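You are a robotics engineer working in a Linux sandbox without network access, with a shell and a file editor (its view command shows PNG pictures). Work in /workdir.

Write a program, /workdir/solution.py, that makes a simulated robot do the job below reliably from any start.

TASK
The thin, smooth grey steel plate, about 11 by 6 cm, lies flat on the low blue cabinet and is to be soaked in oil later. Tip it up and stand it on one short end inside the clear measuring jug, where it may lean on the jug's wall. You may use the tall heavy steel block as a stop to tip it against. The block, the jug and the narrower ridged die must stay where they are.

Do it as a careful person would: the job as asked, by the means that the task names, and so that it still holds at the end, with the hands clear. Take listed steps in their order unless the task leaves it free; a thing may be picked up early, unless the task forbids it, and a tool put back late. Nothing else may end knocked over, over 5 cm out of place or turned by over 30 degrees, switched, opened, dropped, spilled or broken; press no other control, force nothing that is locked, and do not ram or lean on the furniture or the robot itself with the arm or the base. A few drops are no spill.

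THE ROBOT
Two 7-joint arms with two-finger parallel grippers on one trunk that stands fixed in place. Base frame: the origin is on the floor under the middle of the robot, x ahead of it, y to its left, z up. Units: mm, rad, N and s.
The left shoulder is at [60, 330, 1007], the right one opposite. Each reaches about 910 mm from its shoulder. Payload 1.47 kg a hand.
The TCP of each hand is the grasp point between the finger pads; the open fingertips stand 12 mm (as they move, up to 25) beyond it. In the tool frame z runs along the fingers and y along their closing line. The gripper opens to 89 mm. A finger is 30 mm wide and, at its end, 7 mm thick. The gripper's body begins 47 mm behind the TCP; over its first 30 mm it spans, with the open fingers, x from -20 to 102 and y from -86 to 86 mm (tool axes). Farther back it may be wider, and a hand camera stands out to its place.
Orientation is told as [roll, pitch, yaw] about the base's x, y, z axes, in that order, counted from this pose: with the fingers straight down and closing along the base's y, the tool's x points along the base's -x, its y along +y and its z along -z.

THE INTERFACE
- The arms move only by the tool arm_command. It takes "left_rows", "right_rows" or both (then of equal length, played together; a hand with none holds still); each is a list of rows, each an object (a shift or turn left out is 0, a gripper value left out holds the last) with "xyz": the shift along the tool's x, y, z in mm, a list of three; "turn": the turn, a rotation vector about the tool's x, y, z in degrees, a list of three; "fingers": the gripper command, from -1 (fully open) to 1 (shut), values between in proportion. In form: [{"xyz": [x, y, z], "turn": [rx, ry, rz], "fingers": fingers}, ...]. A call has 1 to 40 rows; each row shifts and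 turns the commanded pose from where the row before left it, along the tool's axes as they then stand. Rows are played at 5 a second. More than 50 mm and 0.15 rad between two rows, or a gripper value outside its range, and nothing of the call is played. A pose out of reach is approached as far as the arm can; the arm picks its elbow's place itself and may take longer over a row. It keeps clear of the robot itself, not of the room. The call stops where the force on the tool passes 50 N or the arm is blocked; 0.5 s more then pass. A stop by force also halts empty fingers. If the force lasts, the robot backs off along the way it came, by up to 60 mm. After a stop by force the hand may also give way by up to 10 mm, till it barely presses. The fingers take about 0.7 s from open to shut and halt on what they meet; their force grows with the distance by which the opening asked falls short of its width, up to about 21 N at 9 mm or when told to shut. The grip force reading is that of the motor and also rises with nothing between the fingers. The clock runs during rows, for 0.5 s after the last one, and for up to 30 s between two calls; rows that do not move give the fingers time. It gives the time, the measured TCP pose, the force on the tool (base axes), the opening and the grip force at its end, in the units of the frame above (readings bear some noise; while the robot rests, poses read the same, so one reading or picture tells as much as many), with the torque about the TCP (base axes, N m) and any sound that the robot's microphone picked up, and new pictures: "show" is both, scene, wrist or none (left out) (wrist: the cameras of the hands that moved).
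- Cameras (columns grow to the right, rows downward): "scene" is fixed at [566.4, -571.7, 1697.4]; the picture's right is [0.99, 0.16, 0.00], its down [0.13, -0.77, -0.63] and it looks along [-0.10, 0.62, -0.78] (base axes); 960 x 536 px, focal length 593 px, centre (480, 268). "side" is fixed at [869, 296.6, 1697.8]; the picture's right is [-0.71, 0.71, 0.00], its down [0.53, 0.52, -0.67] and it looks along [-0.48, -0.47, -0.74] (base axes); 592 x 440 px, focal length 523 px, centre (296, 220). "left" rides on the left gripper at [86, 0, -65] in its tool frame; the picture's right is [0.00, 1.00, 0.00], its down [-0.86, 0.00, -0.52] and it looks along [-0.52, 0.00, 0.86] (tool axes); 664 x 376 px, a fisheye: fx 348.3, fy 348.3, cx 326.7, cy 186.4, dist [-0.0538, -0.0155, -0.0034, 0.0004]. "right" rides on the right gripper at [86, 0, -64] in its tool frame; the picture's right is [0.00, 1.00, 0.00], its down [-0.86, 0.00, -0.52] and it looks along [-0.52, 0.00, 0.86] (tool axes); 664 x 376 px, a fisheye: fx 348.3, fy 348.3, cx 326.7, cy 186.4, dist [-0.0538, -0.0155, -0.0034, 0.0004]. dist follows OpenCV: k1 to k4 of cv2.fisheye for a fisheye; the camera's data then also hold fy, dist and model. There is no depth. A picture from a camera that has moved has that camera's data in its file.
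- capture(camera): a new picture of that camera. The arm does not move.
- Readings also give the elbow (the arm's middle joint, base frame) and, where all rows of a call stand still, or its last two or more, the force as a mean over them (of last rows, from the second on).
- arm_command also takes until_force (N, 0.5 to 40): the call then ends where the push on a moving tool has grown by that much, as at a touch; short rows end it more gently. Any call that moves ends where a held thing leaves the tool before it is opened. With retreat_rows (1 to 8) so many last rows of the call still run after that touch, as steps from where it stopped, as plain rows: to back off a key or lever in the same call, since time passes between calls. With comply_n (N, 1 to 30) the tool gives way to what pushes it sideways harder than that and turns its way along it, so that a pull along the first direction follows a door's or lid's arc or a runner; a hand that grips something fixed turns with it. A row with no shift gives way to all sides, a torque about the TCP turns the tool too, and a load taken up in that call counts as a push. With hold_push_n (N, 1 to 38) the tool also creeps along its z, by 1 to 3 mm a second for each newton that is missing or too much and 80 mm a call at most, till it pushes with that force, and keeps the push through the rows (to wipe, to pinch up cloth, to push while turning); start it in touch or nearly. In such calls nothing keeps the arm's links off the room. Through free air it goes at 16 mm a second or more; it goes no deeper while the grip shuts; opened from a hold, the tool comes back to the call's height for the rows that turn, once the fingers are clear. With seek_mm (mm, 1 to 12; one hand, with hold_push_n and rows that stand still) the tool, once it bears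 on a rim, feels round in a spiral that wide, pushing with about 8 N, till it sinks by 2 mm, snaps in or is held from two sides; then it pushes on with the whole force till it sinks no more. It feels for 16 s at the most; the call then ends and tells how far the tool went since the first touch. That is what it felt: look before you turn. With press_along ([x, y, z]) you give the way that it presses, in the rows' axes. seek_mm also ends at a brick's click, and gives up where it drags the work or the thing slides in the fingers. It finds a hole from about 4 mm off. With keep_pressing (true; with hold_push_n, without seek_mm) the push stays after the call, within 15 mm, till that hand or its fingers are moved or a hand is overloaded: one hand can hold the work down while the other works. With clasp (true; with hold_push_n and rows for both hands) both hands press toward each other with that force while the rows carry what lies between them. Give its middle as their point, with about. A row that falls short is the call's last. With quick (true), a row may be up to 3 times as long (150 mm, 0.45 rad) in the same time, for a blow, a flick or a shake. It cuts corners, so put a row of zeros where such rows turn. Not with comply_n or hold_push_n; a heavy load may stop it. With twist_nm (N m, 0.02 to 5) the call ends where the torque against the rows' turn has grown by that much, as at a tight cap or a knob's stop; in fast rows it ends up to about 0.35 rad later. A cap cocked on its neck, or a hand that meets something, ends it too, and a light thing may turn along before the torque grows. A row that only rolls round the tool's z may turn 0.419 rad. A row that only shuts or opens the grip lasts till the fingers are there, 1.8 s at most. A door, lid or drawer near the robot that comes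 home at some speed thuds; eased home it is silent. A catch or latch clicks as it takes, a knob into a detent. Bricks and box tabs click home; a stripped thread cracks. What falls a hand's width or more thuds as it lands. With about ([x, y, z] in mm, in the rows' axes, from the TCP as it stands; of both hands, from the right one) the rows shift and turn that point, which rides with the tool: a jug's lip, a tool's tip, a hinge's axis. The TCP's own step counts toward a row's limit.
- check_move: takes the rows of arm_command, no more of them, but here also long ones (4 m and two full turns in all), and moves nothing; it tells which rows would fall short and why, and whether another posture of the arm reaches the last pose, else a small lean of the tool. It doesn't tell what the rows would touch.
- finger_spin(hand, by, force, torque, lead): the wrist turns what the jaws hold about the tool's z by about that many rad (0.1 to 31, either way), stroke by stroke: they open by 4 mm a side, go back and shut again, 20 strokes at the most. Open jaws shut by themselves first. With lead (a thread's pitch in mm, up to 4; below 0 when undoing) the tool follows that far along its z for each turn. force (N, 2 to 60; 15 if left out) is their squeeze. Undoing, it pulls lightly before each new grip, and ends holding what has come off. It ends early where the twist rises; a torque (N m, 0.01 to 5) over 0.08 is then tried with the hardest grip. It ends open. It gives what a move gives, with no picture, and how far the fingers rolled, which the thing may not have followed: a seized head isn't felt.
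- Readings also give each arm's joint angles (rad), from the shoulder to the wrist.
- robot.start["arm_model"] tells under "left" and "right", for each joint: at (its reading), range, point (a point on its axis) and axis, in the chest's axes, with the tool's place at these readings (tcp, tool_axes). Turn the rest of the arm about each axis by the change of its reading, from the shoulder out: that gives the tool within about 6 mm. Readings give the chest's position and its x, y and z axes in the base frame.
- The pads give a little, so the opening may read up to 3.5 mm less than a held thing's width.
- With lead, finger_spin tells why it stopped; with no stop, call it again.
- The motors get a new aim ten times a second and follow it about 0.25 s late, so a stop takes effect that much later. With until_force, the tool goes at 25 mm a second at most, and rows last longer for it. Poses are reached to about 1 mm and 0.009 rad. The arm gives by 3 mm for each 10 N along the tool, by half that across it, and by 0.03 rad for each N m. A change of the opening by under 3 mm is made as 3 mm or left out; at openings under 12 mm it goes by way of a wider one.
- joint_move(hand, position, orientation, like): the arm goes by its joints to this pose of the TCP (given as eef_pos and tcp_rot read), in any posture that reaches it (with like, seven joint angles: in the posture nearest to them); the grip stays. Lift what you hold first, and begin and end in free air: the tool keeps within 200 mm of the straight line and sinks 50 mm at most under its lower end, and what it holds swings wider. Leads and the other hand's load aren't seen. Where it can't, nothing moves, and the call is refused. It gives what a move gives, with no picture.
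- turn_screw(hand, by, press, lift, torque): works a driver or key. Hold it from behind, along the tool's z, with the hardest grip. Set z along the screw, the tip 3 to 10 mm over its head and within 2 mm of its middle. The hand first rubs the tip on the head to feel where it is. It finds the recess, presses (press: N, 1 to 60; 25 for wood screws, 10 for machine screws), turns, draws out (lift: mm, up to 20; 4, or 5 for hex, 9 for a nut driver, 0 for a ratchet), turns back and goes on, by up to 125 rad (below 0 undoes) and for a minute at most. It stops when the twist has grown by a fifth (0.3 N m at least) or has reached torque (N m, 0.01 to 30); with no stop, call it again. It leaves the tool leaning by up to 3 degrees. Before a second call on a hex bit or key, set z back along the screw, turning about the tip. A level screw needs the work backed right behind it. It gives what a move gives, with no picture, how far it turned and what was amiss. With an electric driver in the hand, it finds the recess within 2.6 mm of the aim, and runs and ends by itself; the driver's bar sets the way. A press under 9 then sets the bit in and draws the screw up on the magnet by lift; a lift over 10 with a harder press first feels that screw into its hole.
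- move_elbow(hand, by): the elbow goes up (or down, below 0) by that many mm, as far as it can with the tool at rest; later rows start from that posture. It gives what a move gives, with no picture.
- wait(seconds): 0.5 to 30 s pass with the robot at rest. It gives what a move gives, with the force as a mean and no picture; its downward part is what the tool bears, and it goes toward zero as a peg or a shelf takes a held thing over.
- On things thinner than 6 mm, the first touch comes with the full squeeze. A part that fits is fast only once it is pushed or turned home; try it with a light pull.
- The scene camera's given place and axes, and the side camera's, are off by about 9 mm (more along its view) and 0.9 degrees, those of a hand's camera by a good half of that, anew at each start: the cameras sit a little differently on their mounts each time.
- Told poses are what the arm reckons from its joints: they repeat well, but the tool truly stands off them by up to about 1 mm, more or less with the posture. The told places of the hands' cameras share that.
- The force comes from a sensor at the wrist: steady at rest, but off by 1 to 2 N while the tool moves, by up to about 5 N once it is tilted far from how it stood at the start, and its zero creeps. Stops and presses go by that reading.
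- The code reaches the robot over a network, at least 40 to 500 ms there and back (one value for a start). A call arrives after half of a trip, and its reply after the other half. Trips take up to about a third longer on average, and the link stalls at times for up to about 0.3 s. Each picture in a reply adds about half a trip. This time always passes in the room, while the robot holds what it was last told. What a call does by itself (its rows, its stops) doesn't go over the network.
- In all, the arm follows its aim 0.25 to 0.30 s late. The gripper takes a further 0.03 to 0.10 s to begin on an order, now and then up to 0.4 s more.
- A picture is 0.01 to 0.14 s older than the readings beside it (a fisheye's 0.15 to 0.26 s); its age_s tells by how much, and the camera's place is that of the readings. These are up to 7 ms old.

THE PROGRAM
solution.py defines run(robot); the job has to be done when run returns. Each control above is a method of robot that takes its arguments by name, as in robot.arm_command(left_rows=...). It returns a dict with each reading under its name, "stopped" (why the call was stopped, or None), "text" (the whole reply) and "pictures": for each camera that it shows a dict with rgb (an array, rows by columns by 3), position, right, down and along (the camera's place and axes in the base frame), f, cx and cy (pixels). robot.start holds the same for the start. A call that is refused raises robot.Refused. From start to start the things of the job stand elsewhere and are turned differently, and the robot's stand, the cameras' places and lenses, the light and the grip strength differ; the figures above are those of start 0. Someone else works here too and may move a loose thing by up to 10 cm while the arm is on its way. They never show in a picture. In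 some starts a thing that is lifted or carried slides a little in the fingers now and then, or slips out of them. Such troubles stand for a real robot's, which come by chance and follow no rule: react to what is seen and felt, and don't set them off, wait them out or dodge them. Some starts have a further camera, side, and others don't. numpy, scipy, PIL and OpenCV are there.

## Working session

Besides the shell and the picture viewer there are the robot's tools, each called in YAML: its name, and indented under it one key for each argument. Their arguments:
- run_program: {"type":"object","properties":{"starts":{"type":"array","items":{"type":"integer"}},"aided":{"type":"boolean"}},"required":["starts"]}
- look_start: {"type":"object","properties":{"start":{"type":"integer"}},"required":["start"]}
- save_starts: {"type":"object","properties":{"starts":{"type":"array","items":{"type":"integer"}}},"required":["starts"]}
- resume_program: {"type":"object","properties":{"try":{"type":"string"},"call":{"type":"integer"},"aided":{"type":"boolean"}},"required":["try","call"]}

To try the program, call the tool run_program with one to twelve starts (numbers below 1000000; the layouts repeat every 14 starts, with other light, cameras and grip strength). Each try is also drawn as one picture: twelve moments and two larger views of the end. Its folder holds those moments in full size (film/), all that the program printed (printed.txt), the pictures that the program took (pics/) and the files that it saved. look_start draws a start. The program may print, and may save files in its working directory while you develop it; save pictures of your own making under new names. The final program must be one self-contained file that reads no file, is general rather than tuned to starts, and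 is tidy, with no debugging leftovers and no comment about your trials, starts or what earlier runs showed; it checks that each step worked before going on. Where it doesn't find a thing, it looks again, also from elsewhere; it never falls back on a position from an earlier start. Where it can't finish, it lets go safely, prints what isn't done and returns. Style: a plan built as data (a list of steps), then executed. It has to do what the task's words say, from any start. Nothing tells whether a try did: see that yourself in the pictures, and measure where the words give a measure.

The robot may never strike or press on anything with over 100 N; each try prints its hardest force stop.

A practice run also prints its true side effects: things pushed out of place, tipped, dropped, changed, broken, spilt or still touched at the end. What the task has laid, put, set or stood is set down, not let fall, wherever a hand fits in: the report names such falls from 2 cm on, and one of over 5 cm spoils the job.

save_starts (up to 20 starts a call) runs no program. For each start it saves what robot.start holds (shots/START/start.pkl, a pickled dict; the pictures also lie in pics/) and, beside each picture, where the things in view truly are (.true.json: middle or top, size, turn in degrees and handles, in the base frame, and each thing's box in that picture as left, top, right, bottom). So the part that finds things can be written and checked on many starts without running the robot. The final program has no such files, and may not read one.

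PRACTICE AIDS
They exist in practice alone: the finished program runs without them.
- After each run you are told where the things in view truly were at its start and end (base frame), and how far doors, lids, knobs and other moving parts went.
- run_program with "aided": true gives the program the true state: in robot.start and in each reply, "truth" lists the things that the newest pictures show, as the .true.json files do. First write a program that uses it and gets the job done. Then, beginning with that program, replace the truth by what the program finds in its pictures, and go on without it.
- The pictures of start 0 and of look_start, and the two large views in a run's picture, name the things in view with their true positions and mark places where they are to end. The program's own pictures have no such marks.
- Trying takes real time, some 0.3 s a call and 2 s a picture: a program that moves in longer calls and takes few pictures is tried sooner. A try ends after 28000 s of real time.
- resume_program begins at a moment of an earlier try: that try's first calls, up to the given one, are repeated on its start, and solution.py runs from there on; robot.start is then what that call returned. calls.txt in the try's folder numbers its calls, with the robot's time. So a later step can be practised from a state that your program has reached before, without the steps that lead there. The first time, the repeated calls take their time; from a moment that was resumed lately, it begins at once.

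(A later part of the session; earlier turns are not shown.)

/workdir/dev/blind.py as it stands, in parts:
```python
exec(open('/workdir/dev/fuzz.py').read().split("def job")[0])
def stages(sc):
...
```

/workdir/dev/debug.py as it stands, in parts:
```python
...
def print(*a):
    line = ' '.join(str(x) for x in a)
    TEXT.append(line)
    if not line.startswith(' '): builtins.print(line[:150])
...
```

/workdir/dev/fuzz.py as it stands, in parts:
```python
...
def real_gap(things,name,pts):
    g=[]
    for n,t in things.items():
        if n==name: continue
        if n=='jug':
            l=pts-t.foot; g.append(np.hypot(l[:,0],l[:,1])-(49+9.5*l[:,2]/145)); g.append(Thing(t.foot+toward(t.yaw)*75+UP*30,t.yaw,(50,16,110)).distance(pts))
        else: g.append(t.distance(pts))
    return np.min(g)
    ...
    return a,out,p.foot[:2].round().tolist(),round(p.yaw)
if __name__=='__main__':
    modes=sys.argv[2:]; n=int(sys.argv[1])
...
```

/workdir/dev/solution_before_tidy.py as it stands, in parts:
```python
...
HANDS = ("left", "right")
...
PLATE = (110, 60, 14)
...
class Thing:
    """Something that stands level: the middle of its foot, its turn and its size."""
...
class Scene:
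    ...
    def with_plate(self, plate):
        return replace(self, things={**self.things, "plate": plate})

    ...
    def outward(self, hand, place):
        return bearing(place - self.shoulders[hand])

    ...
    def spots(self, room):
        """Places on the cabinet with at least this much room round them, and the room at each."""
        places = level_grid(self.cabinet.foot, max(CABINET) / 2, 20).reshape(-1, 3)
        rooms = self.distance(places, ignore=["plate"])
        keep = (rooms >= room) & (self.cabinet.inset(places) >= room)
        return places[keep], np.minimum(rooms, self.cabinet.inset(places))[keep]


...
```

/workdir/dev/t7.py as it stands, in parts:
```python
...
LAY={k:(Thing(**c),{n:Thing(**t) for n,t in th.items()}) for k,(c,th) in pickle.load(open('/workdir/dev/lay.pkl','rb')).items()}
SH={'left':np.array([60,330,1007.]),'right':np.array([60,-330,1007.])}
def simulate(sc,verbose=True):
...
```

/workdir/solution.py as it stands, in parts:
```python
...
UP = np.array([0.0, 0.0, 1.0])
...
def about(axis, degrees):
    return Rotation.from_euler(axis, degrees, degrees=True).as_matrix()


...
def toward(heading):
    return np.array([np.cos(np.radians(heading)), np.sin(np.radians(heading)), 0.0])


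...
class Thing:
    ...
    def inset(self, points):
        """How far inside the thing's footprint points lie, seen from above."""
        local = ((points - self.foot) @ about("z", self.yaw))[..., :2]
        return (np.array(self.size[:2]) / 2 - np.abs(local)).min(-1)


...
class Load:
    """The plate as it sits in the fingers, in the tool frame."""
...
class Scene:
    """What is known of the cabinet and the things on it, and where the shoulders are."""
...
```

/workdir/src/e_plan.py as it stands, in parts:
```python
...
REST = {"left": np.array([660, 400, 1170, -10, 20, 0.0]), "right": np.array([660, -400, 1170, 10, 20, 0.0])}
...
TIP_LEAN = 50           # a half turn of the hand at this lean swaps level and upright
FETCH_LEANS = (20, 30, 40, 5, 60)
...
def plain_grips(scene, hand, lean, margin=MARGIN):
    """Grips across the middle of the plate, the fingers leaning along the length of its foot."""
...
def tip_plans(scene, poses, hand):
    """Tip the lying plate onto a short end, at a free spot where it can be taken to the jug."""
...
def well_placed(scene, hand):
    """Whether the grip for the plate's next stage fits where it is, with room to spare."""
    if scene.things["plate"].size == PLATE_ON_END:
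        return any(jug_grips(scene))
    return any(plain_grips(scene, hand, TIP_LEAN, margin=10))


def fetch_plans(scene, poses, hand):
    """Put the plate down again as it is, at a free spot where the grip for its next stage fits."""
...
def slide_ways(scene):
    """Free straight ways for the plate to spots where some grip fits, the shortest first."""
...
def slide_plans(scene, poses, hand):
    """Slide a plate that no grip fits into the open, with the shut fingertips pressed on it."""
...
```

run_program:
  starts: [312,313,314,315,316,317,318,319,320,321,322,323]
  aided: false

```text
start 312: the program ran to its end; ended at 105 s after 44 calls; force stops 0; side effects: none; picture: runs/024_start312/film.png
truly, at the start (base frame, mm): steel plate middle [739.0, -94.0, 847.0], turned 176.0 degrees; oil jug middle [765.0, 171.0, 912.0], turned -152.0 degrees; steel block middle [570.0, 220.0, 900.0], turned 0.0 degrees; rolling die middle [600.0, -146.0, 851.0], turned -3.0 degrees
truly, at the end (base frame, mm): steel plate middle [776.0, 178.0, 899.0], turned -176.0 degrees; oil jug middle [765.0, 171.0, 912.0], turned -152.0 degrees; steel block middle [570.0, 220.0, 900.0], turned 0.0 degrees; rolling die middle [600.0, -146.0, 851.0], turned -3.0 degrees
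truly, parts that move: roller cabinet dies drawer slides from 0 (shut) to 360 (open) mm: 0 at the start, 0 to 0 on the way, 0 at the end
The plate stands in the jug.

start 313: the program ran to its end; ended at 120 s after 56 calls; force stops 0; side effects: none; picture: runs/024_start313/film.png
truly, at the start (base frame, mm): steel plate middle [709.0, -130.0, 847.0], turned 170.0 degrees; oil jug middle [487.0, 0.0, 912.0], turned 179.0 degrees; steel block middle [520.0, 170.0, 900.0], turned 0.0 degrees
truly, at the end (base frame, mm): steel plate middle [501.0, 1.0, 899.0], turned 152.0 degrees; oil jug middle [487.0, 0.0, 912.0], turned 179.0 degrees; steel block middle [520.0, 170.0, 900.0], turned 0.0 degrees; rolling die middle [550.0, -175.0, 851.0], turned -3.0 degrees
The plate stands in the jug.

start 314: the program ran to its end; ended at 166 s after 74 calls; force stops 0; side effects: none; picture: runs/024_start314/film.png
truly, at the start (base frame, mm): steel plate middle [769.0, -151.0, 847.0], turned 125.0 degrees; oil jug middle [683.0, 75.0, 912.0], turned -113.0 degrees; steel block middle [520.0, 170.0, 900.0], turned 0.0 degrees
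truly, at the end (base frame, mm): steel plate middle [688.0, 88.0, 899.0], turned -125.0 degrees; oil jug middle [683.0, 75.0, 912.0], turned -113.0 degrees; steel block middle [520.0, 170.0, 900.0], turned 0.0 degrees
truly, parts that move: roller cabinet dies drawer slides from 0 (shut) to 360 (open) mm: 0 at the start, 0 to 0 on the way, 0 at the end
Planning anew: the plate is 3 mm from its planned place.
The plate stands in the jug.

start 315: the program ran to its end; ended at 97 s after 43 calls; force stops 0; side effects: none; picture: runs/024_start315/film.png
truly, at the start (base frame, mm): steel plate middle [786.0, -143.0, 847.0], turned 46.0 degrees; oil jug middle [746.0, 51.0, 912.0], turned -150.0 degrees; steel block middle [520.0, 220.0, 900.0], turned 0.0 degrees
truly, at the end (base frame, mm): steel plate middle [759.0, 57.0, 899.0], turned 49.0 degrees; oil jug middle [746.0, 51.0, 912.0], turned -150.0 degrees; steel block middle [520.0, 220.0, 900.0], turned 0.0 degrees; rolling die middle [550.0, -162.0, 851.0], turned -3.0 degrees
truly, parts that move: roller cabinet dies drawer slides from 0 (shut) to 360 (open) mm: 0 at the start, 0 to 0 on the way, 0 at the end; roller cabinet keys drawer slides from 0 (shut) to 360 (open) mm: 0 at the start, 0 to 0 on the way, 0 at the end
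The plate stands in the jug.

start 316: the program ran to its end; ended at 99 s after 47 calls; force stops 0; side effects: none; picture: runs/024_start316/film.png
truly, at the start (base frame, mm): steel plate middle [763.0, -149.0, 847.0], turned 72.0 degrees; oil jug middle [679.0, 44.0, 912.0], turned -127.0 degrees; steel block middle [520.0, 220.0, 900.0], turned 0.0 degrees
truly, at the end (base frame, mm): steel plate middle [687.0, 55.0, 899.0], turned 45.0 degrees; oil jug middle [679.0, 44.0, 912.0], turned -127.0 degrees; steel block middle [520.0, 220.0, 900.0], turned 0.0 degrees; rolling die middle [550.0, -135.0, 851.0], turned -3.0 degrees
truly, parts that move: roller cabinet dies drawer slides from 0 (shut) to 360 (open) mm: 0 at the start, 0 to 0 on the way, 0 at the end; roller cabinet keys drawer slides from 0 (shut) to 360 (open) mm: 0 at the start, 0 to 0 on the way, 0 at the end
Planning anew: the plate is 3 mm from its planned place.
The plate stands in the jug.

start 317: the program ran to its end; ended at 100 s after 51 calls; force stops 0; side effects: none; picture: runs/024_start317/film.png
truly, at the start (base frame, mm): steel plate middle [701.0, -152.0, 847.0], turned 180.0 degrees; oil jug middle [849.0, 246.0, 912.0], turned 101.0 degrees; steel block middle [520.0, 220.0, 900.0], turned 0.0 degrees; rolling die middle [526.0, -85.0, 851.0], turned -3.0 degrees
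truly, at the end (base frame, mm): steel plate middle [849.0, 234.0, 899.0], turned 126.0 degrees; oil jug middle [849.0, 246.0, 912.0], turned 101.0 degrees; steel block middle [520.0, 220.0, 900.0], turned 0.0 degrees
truly, parts that move: roller cabinet dies drawer slides from 0 (shut) to 360 (open) mm: 0 at the start, 0 to 0 on the way, 0 at the end; roller cabinet keys drawer slides from 0 (shut) to 360 (open) mm: 0 at the start, 0 to 0 on the way, 0 at the end
Planning anew: the plate is 5 mm from its planned place.
The plate stands in the jug.

start 318: the program ran to its end; ended at 118 s after 47 calls; force stops 0; side effects: none; picture: runs/024_start318/film.png
truly, at the start (base frame, mm): steel plate middle [704.0, -100.0, 847.0], turned 81.0 degrees; oil jug middle [681.0, 156.0, 912.0], turned 8.0 degrees
truly, at the end (base frame, mm): steel plate middle [714.0, 211.0, 899.0], turned -166.0 degrees; oil jug middle [726.0, 212.0, 912.0], turned 8.0 degrees; steel block middle [520.0, 270.0, 900.0], turned 0.0 degrees; rolling die middle [550.0, -127.0, 851.0], turned -3.0 degrees
truly, parts that move: roller cabinet dies drawer slides from 0 (shut) to 360 (open) mm: 0 at the start, 0 to 0 on the way, 0 at the end; roller cabinet keys drawer slides from 0 (shut) to 360 (open) mm: 0 at the start, 0 to 0 on the way, 0 at the end
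Planning anew: the jug is 72 mm from its planned place.
The plate stands in the jug.

start 319: the program ran to its end; ended at 127 s after 59 calls; force stops 0; side effects: none; picture: runs/024_start319/film.png
truly, at the start (base frame, mm): steel plate middle [680.0, -107.0, 847.0], turned -57.0 degrees; oil jug middle [815.0, 223.0, 912.0], turned 78.0 degrees; rolling die middle [550.0, -172.0, 851.0], turned -3.0 degrees
truly, at the end (base frame, mm): steel plate middle [811.0, 209.0, 899.0], turned -43.0 degrees; oil jug middle [815.0, 223.0, 912.0], turned 78.0 degrees; steel block middle [520.0, 170.0, 900.0], turned 0.0 degrees; rolling die middle [550.0, -172.0, 851.0], turned -3.0 degrees
The plate stands in the jug.

start 320: the program ran to its end; ended at 129 s after 63 calls; force stops 0; side effects: none; picture: runs/024_start320/film.png
truly, at the start (base frame, mm): steel plate middle [740.0, -140.0, 847.0], turned -64.0 degrees; oil jug middle [655.0, 244.0, 912.0], turned 96.0 degrees; steel block middle [520.0, 220.0, 900.0], turned 0.0 degrees; rolling die middle [490.0, -85.0, 851.0], turned -3.0 degrees
truly, at the end (base frame, mm): steel plate middle [655.0, 230.0, 899.0], turned -63.0 degrees; oil jug middle [655.0, 244.0, 912.0], turned 96.0 degrees; steel block middle [520.0, 220.0, 900.0], turned 0.0 degrees
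truly, parts that move: roller cabinet dies drawer slides from 0 (shut) to 360 (open) mm: 0 at the start, 0 to 0 on the way, 0 at the end; roller cabinet keys drawer slides from 0 (shut) to 360 (open) mm: 0 at the start, 0 to 0 on the way, 0 at the end
The plate stands in the jug.

start 321: the program ran to its end; ended at 104 s after 43 calls; force stops 0; side effects: none; picture: runs/024_start321/film.png
truly, at the start (base frame, mm): steel plate middle [759.0, -106.0, 847.0], turned 58.0 degrees; oil jug middle [738.0, 132.0, 912.0], turned 35.0 degrees; steel block middle [520.0, 220.0, 900.0], turned 0.0 degrees; rolling die middle [550.0, -169.0, 851.0], turned -3.0 degrees
truly, at the end (base frame, mm): steel plate middle [726.0, 123.0, 899.0], turned 170.0 degrees; oil jug middle [738.0, 132.0, 912.0], turned 35.0 degrees; steel block middle [520.0, 220.0, 900.0], turned 0.0 degrees; rolling die middle [550.0, -169.0, 851.0], turned -3.0 degrees
truly, parts that move: roller cabinet dies drawer slides from 0 (shut) to 360 (open) mm: 0 at the start, 0 to 0 on the way, 0 at the end; roller cabinet keys drawer slides from 0 (shut) to 360 (open) mm: 0 at the start, 0 to 0 on the way, 0 at the end
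The plate stands in the jug.

start 322: the program ran to its end; ended at 137 s after 58 calls; force stops 0; side effects: none; picture: runs/024_start322/film.png
truly, at the start (base frame, mm): steel plate middle [738.0, -204.0, 847.0], turned -34.0 degrees; oil jug middle [524.0, 32.0, 912.0], turned 167.0 degrees; steel block middle [520.0, 170.0, 900.0], turned 0.0 degrees; rolling die middle [584.0, -135.0, 851.0], turned -3.0 degrees
truly, at the end (base frame, mm): steel plate middle [539.0, 28.0, 899.0], turned 59.0 degrees; oil jug middle [524.0, 32.0, 912.0], turned 167.0 degrees; steel block middle [520.0, 170.0, 900.0], turned 0.0 degrees; rolling die middle [584.0, -135.0, 851.0], turned -3.0 degrees
truly, parts that move: roller cabinet dies drawer slides from 0 (shut) to 360 (open) mm: 0 at the start, 0 to 0 on the way, 0 at the end; roller cabinet keys drawer slides from 0 (shut) to 360 (open) mm: 0 at the start, 0 to 0 on the way, 0 at the end
Planning anew: the plate is 3 mm from its planned place.
The plate stands in the jug.

start 323: the program ran to its end; ended at 94 s after 45 calls; force stops 0; side effects: none; picture: runs/024_start323/film.png
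truly, at the start (base frame, mm): steel plate middle [725.0, -157.0, 847.0], turned -64.0 degrees; oil jug middle [711.0, 256.0, 912.0], turned 168.0 degrees; rolling die middle [509.0, -135.0, 851.0], turned -3.0 degrees; steel block middle [520.0, 170.0, 900.0], turned 0.0 degrees
truly, at the end (base frame, mm): steel plate middle [724.0, 253.0, 899.0], turned -11.0 degrees; oil jug middle [711.0, 256.0, 912.0], turned 168.0 degrees; steel block middle [520.0, 170.0, 900.0], turned 0.0 degrees; rolling die middle [509.0, -135.0, 851.0], turned -3.0 degrees
truly, parts that move: roller cabinet dies drawer slides from 0 (shut) to 360 (open) mm: 0 at the start, 0 to 0 on the way, 0 at the end
The plate stands in the jug.
```

run_program:
  starts: [324,325,326,327,328,329,330,331,332,333,334,335]
  aided: false

```text
start 324: the program ran to its end; ended at 106 s after 44 calls; force stops 0; side effects: none; picture: runs/025_start324/film.png
truly, at the start (base frame, mm): steel plate middle [751.0, -94.0, 847.0], turned -112.0 degrees; oil jug middle [820.0, 300.0, 912.0], turned -7.0 degrees; steel block middle [520.0, 220.0, 900.0], turned 0.0 degrees
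truly, at the end (base frame, mm): steel plate middle [803.0, 299.0, 899.0], turned -98.0 degrees; oil jug middle [820.0, 300.0, 912.0], turned -7.0 degrees; steel block middle [520.0, 220.0, 900.0], turned 0.0 degrees
The plate stands in the jug.

start 325: the program ran to its end; ended at 129 s after 55 calls; force stops 0; side effects: none; picture: runs/025_start325/film.png
truly, at the start (base frame, mm): steel plate middle [785.0, -155.0, 847.0], turned -20.0 degrees; oil jug middle [563.0, 43.0, 912.0], turned 169.0 degrees; steel block middle [520.0, 220.0, 900.0], turned 0.0 degrees; rolling die middle [550.0, -173.0, 851.0], turned -3.0 degrees
truly, at the end (base frame, mm): steel plate middle [575.0, 39.0, 899.0], turned 9.0 degrees; oil jug middle [563.0, 43.0, 912.0], turned 169.0 degrees; steel block middle [520.0, 220.0, 900.0], turned 0.0 degrees; rolling die middle [550.0, -173.0, 851.0], turned -3.0 degrees
truly, parts that move: roller cabinet dies drawer slides from 0 (shut) to 360 (open) mm: 0 at the start, 0 to 0 on the way, 0 at the end; roller cabinet keys drawer slides from 0 (shut) to 360 (open) mm: 0 at the start, 0 to 0 on the way, 0 at the end
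The plate stands in the jug.

start 326: the program ran to its end; ended at 218 s after 111 calls; force stops 0; side effects: none; picture: runs/025_start326/film.png
truly, at the start (base frame, mm): steel plate middle [739.0, -94.0, 847.0], turned 176.0 degrees; oil jug middle [765.0, 171.0, 912.0], turned -152.0 degrees; steel block middle [570.0, 220.0, 900.0], turned 0.0 degrees
truly, at the end (base frame, mm): steel plate middle [776.0, 178.0, 899.0], turned -171.0 degrees; oil jug middle [765.0, 171.0, 912.0], turned -152.0 degrees; steel block middle [570.0, 220.0, 900.0], turned 0.0 degrees; rolling die middle [600.0, -146.0, 851.0], turned -3.0 degrees
Looking again: the plate slipped out of the fingers.
Looking again: the plate is not in sight where it was left.
The plate stands in the jug.

start 327: the program ran to its end; ended at 128 s after 56 calls; force stops 0; side effects: none; picture: runs/025_start327/film.png
truly, at the start (base frame, mm): steel plate middle [709.0, -130.0, 847.0], turned 170.0 degrees; oil jug middle [487.0, 0.0, 912.0], turned 179.0 degrees; steel block middle [520.0, 170.0, 900.0], turned 0.0 degrees
truly, at the end (base frame, mm): steel plate middle [501.0, 0.0, 899.0], turned -175.0 degrees; oil jug middle [487.0, 0.0, 912.0], turned 179.0 degrees; steel block middle [520.0, 170.0, 900.0], turned 0.0 degrees; rolling die middle [550.0, -175.0, 851.0], turned -3.0 degrees
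truly, parts that move: roller cabinet dies drawer slides from 0 (shut) to 360 (open) mm: 0 at the start, 0 to 0 on the way, 0 at the end
The plate stands in the jug.

start 328: the program ran to its end; ended at 141 s after 72 calls; force stops 0; side effects: none; picture: runs/025_start328/film.png
truly, at the start (base frame, mm): steel plate middle [769.0, -151.0, 847.0], turned 125.0 degrees; oil jug middle [683.0, 75.0, 912.0], turned -113.0 degrees; steel block middle [520.0, 170.0, 900.0], turned 0.0 degrees; rolling die middle [478.0, -135.0, 851.0], turned -3.0 degrees
truly, at the end (base frame, mm): steel plate middle [689.0, 86.0, 899.0], turned -99.0 degrees; oil jug middle [683.0, 75.0, 912.0], turned -113.0 degrees; steel block middle [520.0, 170.0, 900.0], turned 0.0 degrees
truly, parts that move: roller cabinet dies drawer slides from 0 (shut) to 360 (open) mm: 0 at the start, 0 to 0 on the way, 0 at the end; roller cabinet keys drawer slides from 0 (shut) to 360 (open) mm: 0 at the start, 0 to 0 on the way, 0 at the end
Planning anew: the plate is 4 mm from its planned place.
The plate stands in the jug.

start 329: the program ran to its end; ended at 91 s after 43 calls; force stops 0; side effects: none; picture: runs/025_start329/film.png
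truly, at the start (base frame, mm): steel plate middle [786.0, -143.0, 847.0], turned 46.0 degrees; oil jug middle [746.0, 51.0, 912.0], turned -150.0 degrees; steel block middle [520.0, 220.0, 900.0], turned 0.0 degrees; rolling die middle [550.0, -162.0, 851.0], turned -3.0 degrees
truly, at the end (base frame, mm): steel plate middle [757.0, 58.0, 899.0], turned 18.0 degrees; oil jug middle [746.0, 51.0, 912.0], turned -150.0 degrees; steel block middle [520.0, 220.0, 900.0], turned 0.0 degrees; rolling die middle [550.0, -162.0, 851.0], turned -3.0 degrees
truly, parts that move: roller cabinet dies drawer slides from 0 (shut) to 360 (open) mm: 0 at the start, 0 to 0 on the way, 0 at the end; roller cabinet keys drawer slides from 0 (shut) to 360 (open) mm: 0 at the start, 0 to 0 on the way, 0 at the end
The plate stands in the jug.

start 330: the program ran to its end; ended at 101 s after 45 calls; force stops 0; side effects: none; picture: runs/025_start330/film.png
truly, at the start (base frame, mm): steel plate middle [763.0, -149.0, 847.0], turned 72.0 degrees; oil jug middle [679.0, 44.0, 912.0], turned -127.0 degrees; rolling die middle [550.0, -135.0, 851.0], turned -3.0 degrees; steel block middle [520.0, 220.0, 900.0], turned 0.0 degrees
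truly, at the end (base frame, mm): steel plate middle [688.0, 55.0, 899.0], turned 67.0 degrees; oil jug middle [679.0, 44.0, 912.0], turned -127.0 degrees; steel block middle [520.0, 220.0, 900.0], turned 0.0 degrees; rolling die middle [550.0, -135.0, 851.0], turned -3.0 degrees
truly, parts that move: roller cabinet dies drawer slides from 0 (shut) to 360 (open) mm: 0 at the start, 0 to 0 on the way, 0 at the end; roller cabinet keys drawer slides from 0 (shut) to 360 (open) mm: 0 at the start, 0 to 0 on the way, 0 at the end
The plate stands in the jug.

start 331: the program ran to its end; ended at 98 s after 45 calls; force stops 0; side effects: none; picture: runs/025_start331/film.png
truly, at the start (base frame, mm): steel plate middle [701.0, -152.0, 847.0], turned 180.0 degrees; oil jug middle [849.0, 246.0, 912.0], turned 101.0 degrees; steel block middle [520.0, 220.0, 900.0], turned 0.0 degrees
truly, at the end (base frame, mm): steel plate middle [851.0, 233.0, 899.0], turned 112.0 degrees; oil jug middle [849.0, 246.0, 912.0], turned 101.0 degrees; steel block middle [520.0, 220.0, 900.0], turned 0.0 degrees
The plate stands in the jug.

start 332: the program ran to its end; ended at 107 s after 47 calls; force stops 0; side effects: none; picture: runs/025_start332/film.png
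truly, at the start (base frame, mm): steel plate middle [704.0, -100.0, 847.0], turned 81.0 degrees; oil jug middle [681.0, 156.0, 912.0], turned 8.0 degrees
truly, at the end (base frame, mm): steel plate middle [664.0, 156.0, 899.0], turned -62.0 degrees; oil jug middle [681.0, 156.0, 912.0], turned 8.0 degrees; steel block middle [520.0, 270.0, 900.0], turned 0.0 degrees; rolling die middle [550.0, -127.0, 851.0], turned -3.0 degrees
truly, parts that move: roller cabinet dies drawer slides from 0 (shut) to 360 (open) mm: 0 at the start, 0 to 0 on the way, 0 at the end; roller cabinet keys drawer slides from 0 (shut) to 360 (open) mm: 0 at the start, 0 to 0 on the way, 0 at the end
Planning anew: the plate is 6 mm from its planned place.
The plate stands in the jug.

start 333: the program ran to its end; ended at 124 s after 59 calls; force stops 0; side effects: none; picture: runs/025_start333/film.png
truly, at the start (base frame, mm): steel plate middle [680.0, -107.0, 847.0], turned -57.0 degrees; oil jug middle [815.0, 223.0, 912.0], turned 78.0 degrees
truly, at the end (base frame, mm): steel plate middle [811.0, 209.0, 899.0], turned -48.0 degrees; oil jug middle [815.0, 223.0, 912.0], turned 78.0 degrees; steel block middle [520.0, 170.0, 900.0], turned 0.0 degrees; rolling die middle [550.0, -172.0, 851.0], turned -3.0 degrees
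The plate stands in the jug.

start 334: the program ran to its end; ended at 135 s after 60 calls; force stops 0; side effects: none; picture: runs/025_start334/film.png
truly, at the start (base frame, mm): steel plate middle [740.0, -140.0, 847.0], turned -64.0 degrees; oil jug middle [655.0, 244.0, 912.0], turned 96.0 degrees; steel block middle [520.0, 220.0, 900.0], turned 0.0 degrees
truly, at the end (base frame, mm): steel plate middle [655.0, 228.0, 899.0], turned -11.0 degrees; oil jug middle [655.0, 244.0, 912.0], turned 96.0 degrees; steel block middle [520.0, 220.0, 900.0], turned 0.0 degrees
truly, parts that move: roller cabinet dies drawer slides from 0 (shut) to 360 (open) mm: 0 at the start, 0 to 0 on the way, 0 at the end
Planning anew: the plate is 4 mm from its planned place.
The plate stands in the jug.

start 335: the program ran to its end; ended at 99 s after 44 calls; force stops 0; side effects: none; picture: runs/025_start335/film.png
truly, at the start (base frame, mm): steel plate middle [759.0, -106.0, 847.0], turned 58.0 degrees; oil jug middle [738.0, 132.0, 912.0], turned 35.0 degrees; rolling die middle [550.0, -169.0, 851.0], turned -3.0 degrees
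truly, at the end (base frame, mm): steel plate middle [725.0, 123.0, 899.0], turned 176.0 degrees; oil jug middle [738.0, 132.0, 912.0], turned 35.0 degrees; steel block middle [520.0, 220.0, 900.0], turned 0.0 degrees; rolling die middle [550.0, -169.0, 851.0], turned -3.0 degrees
truly, parts that move: roller cabinet dies drawer slides from 0 (shut) to 360 (open) mm: 0 at the start, 0 to 0 on the way, 0 at the end
The plate stands in the jug.
```

View /workdir/runs/025_start326/film.png

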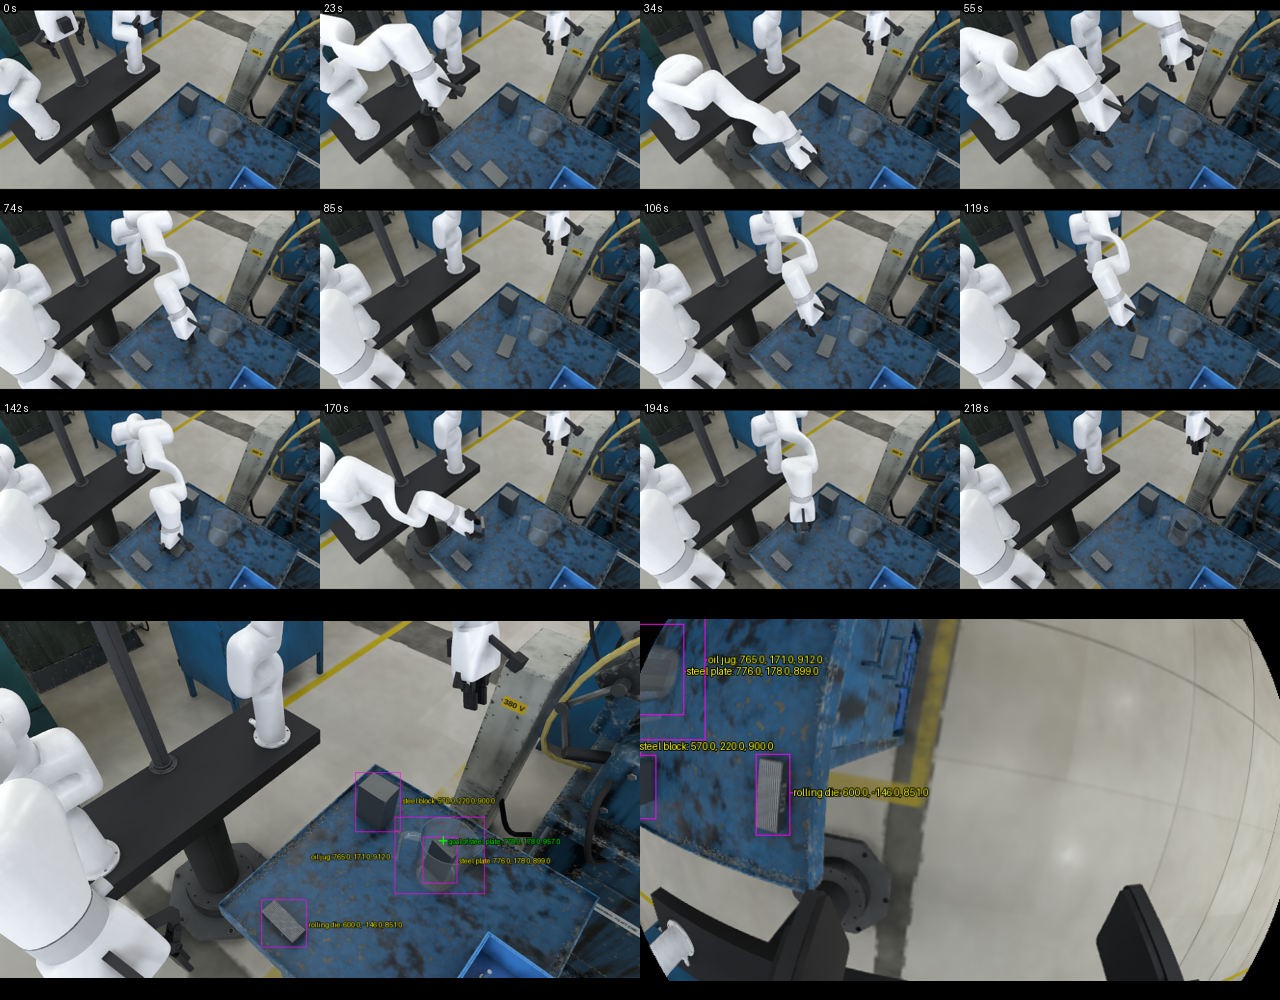

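```bash
cd /workdir && paste -sd' ' runs/025_start326/calls.txt | sed 's/ s arm_command/;/g; s/ s check_move/c;/g; s/ s joint_move/j;/g'; ls runs/025_start326/pics | grep png | paste -sd' '; cat runs/02[0-5]_start*/printed.txt runs/019_start*/printed.txt | sed 's/is [0-9] mm/is <10 mm/' | sort | uniq -c
```

```text
1 3.1j; 2 6.3j; 3 9.5; 4 10.5; 5 13.5; 6 14.5; 7 16.5; 8 17.5; 9 23.5j; 10 24.7j; 11 24.9c; 12 27.8; 13 28.8; 14 30.2; 15 33.2; 16 34.1; 17 36.0; 18 37.8; 19 41.8; 20 45.7; 21 47.7j; 22 50.9; 23 51.9; 24 54.9; 25 55.9; 26 57.9; 27 58.9; 28 62.3j; 29 63.5j; 30 64.1c; 31 67.0; 32 68.0; 33 69.4; 34 71.0; 35 72.8; 36 73.9; 37 76.9; 38 78.5; 39 80.0; 40 81.2; 41 82.2; 42 85.2; 43 88.4; 44 89.4; 45 92.4; 46 93.4; 47 95.4; 48 96.4; 49 100.0j; 50 102.0j; 51 102.5c; 52 106.1; 53 107.0; 54 108.4; 55 110.0; 56 111.8; 57 112.9; 58 115.9; 59 117.5; 60 119.0; 61 120.2; 62 121.2; 63 121.4c; 64 124.5; 65 125.5; 66 127.0; 67 130.0; 68 131.0; 69 132.9; 70 134.7; 71 138.8; 72 141.9; 73 142.9; 74 144.2; 75 145.8; 76 145.9c; 77 149.7; 78 153.8; 79 154.8; 80 156.1; 81 159.1; 82 160.1; 83 162.0; 84 163.7; 85 169.5; 86 172.5; 87 173.5; 88 174.4; 89 175.7; 90 177.3; 91 177.3c; 92 182.5; 93 185.2j; 94 188.3; 95 189.3; 96 190.6; 97 193.6; 98 194.6; 99 195.9; 100 197.7; 101 202.2; 102 203.1; 103 206.6; 104 208.4; 105 210.7; 106 211.8; 107 213.0; 108 214.9; 109 215.9; 110 217.2j; 111 218.4;
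000_left.png 000_right.png 000_scene.png 000_side.png 005_left.png 005_right.png 008_left.png 008_right.png 010_left.png 010_right.png 016_right.png 020_right.png 030_left.png 030_right.png 033_left.png 033_right.png 035_left.png 035_right.png 041_left.png 053_left.png 057_left.png 057_right.png 060_left.png 060_right.png 062_left.png 062_right.png 069_left.png 080_left.png 083_left.png 087_left.png 101_right.png 105_right.png 112_right.png 120_left.png 124_left.png 128_left.png 136_left.png
      1 Looking again: the plate has turned too far in the fingers.
      2 Looking again: the plate is not in sight where it was left.
      1 Looking again: the plate slipped out of the fingers.
      1 Looking again: the right hand did not arrive: it fell short.
      1 Planning anew: the jug is 72 mm from its planned place.
      1 Planning anew: the jug is 77 mm from its planned place.
     18 Planning anew: the plate is <10 mm from its planned place.
     84 The plate stands in the jug.
```

```bash
cd /workdir && cat > dev/mix.py <<'EOF'
exec(open('/workdir/dev/fuzz.py').read().split("def job")[0])
def mixed(seed):
    rng=np.random.default_rng(seed)
    while True:
        cab,base=LAY[rng.integers(14)]; th=dict(base)
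        for n in ('plate','jug','die'):
            c,o=LAY[rng.integers(14)]; t=o[n]
            th[n]=replace(t,foot=t.foot-c.foot+cab.foot+[*rng.normal(0,15,2),0],yaw=t.yaw if n=='die' else rng.uniform(0,360))
        p,j,d=th['plate'],th['jug'],th['die']
        P=p.middle+Load(0,about('z',p.yaw),p.size).points; D=d.middle+Load(0,about('z',d.yaw),d.size).points
        J=np.array([j.foot+toward(a)*62+UP*z for a in range(0,360,20) for z in (5,60)]+[j.foot+toward(j.yaw)*100+UP*60])
        if real_gap(th,'plate',P)>20 and cab.inset(P).min()>10 and real_gap(th,'jug',J)>15 and cab.inset(j.foot)>60 and cab.inset(D).min()>0: return Scene(SH,cab,th)
def job(s):
    sc=mixed(s); out=simulate(sc,False); return s,out,{n:(t.foot[:2].round().tolist(),round(t.yaw)) for n,t in sc.things.items()}
if __name__=='__main__':
    R=Pool(2).map(job,range(int(sys.argv[1])),1)
    from collections import Counter
    print(Counter(' '.join(o.split('(')[0].split('-')[0] for o in r[1]) for r in R).most_common())
    print('longest planning',max(float(o.split('(')[1].split('s)')[0]) for r in R for o in r[1]))
    for r in R:
        if not r[1][-1].startswith('insert'): print('   ',*r)
EOF
timeout 560 python3 dev/mix.py 400; cmp solution.py runs/025_start335/solution.py && echo same_as_tested
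```

```text
[('tip insert', 274), ('fetch tip insert', 69), ('slide tip insert', 25), ('slide fetch tip insert', 24), ('slide slide tip insert', 3), ('slide slide fetch tip insert', 2), ('FAIL', 2), ('slide slide slide fetch tip insert', 1)]
longest planning 6.9
    162 ['FAIL(0.8s)'] {'plate': ([720.0, -103.0], 293), 'jug': ([681.0, 110.0], 76), 'block': ([520.0, 220.0], 0), 'die': ([597.0, -102.0], -3), 'bin': ([955.0, -40.0], 0)}
    278 ['FAIL(0.6s)'] {'plate': ([807.0, -148.0], 189), 'jug': ([757.0, 19.0], 261), 'block': ([520.0, 220.0], 0), 'die': ([537.0, -116.0], -3), 'bin': ([955.0, -40.0], 0)}
same_as_tested
```

```bash
cd /workdir && cat > /tmp/why.py <<'EOF'
exec(open('/workdir/dev/mix.py').read().split("def job(s)")[0])
for s in (162,278):
    sc=mixed(s); p=sc.things['plate']; poses=dict(REST)
    print(s,'cab',sc.cabinet.foot)
    for h in HANDS:
        print(' ',h,'grips',{l:len(list(plain_grips(sc,h,l))) for l in (TIP_LEAN,*FETCH_LEANS)},'tip',any(tip_plans(sc,poses,h)),'fetch',any(fetch_plans(sc,poses,h)),'slide',any(slide_plans(sc,poses,h)))
    print('  spots75',len(sc.spots(75)[0]),'spots60',len(sc.spots(60)[0]),'ways',[w[:2].round().tolist() for w in islice(slide_ways(sc),8)])
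    print('  well placed spots',sum(well_placed(sc.with_plate(Thing(pl,sc.outward(h,pl)+t,PLATE)),h) for pl in sc.spots(75)[0] for h in HANDS for t in (0,30,-30,60,-60)))
EOF
python3 /tmp/why.py
```

```text
162 cab [725.  75. 840.]
  left grips {50: 0, 20: 0, 30: 0, 40: 0, 5: 0, 60: 0} tip False fetch False slide False
  right grips {50: 0, 20: 0, 30: 0, 40: 0, 5: 0, 60: 0} tip False fetch False slide False
  spots75 110 spots60 209 ways []
  well placed spots 286
278 cab [725.  75. 840.]
  left grips {50: 0, 20: 0, 30: 0, 40: 0, 5: 0, 60: 0} tip False fetch False slide False
  right grips {50: 0, 20: 0, 30: 0, 40: 0, 5: 0, 60: 0} tip False fetch False slide False
  spots75 153 spots60 234 ways []
  well placed spots 425
```

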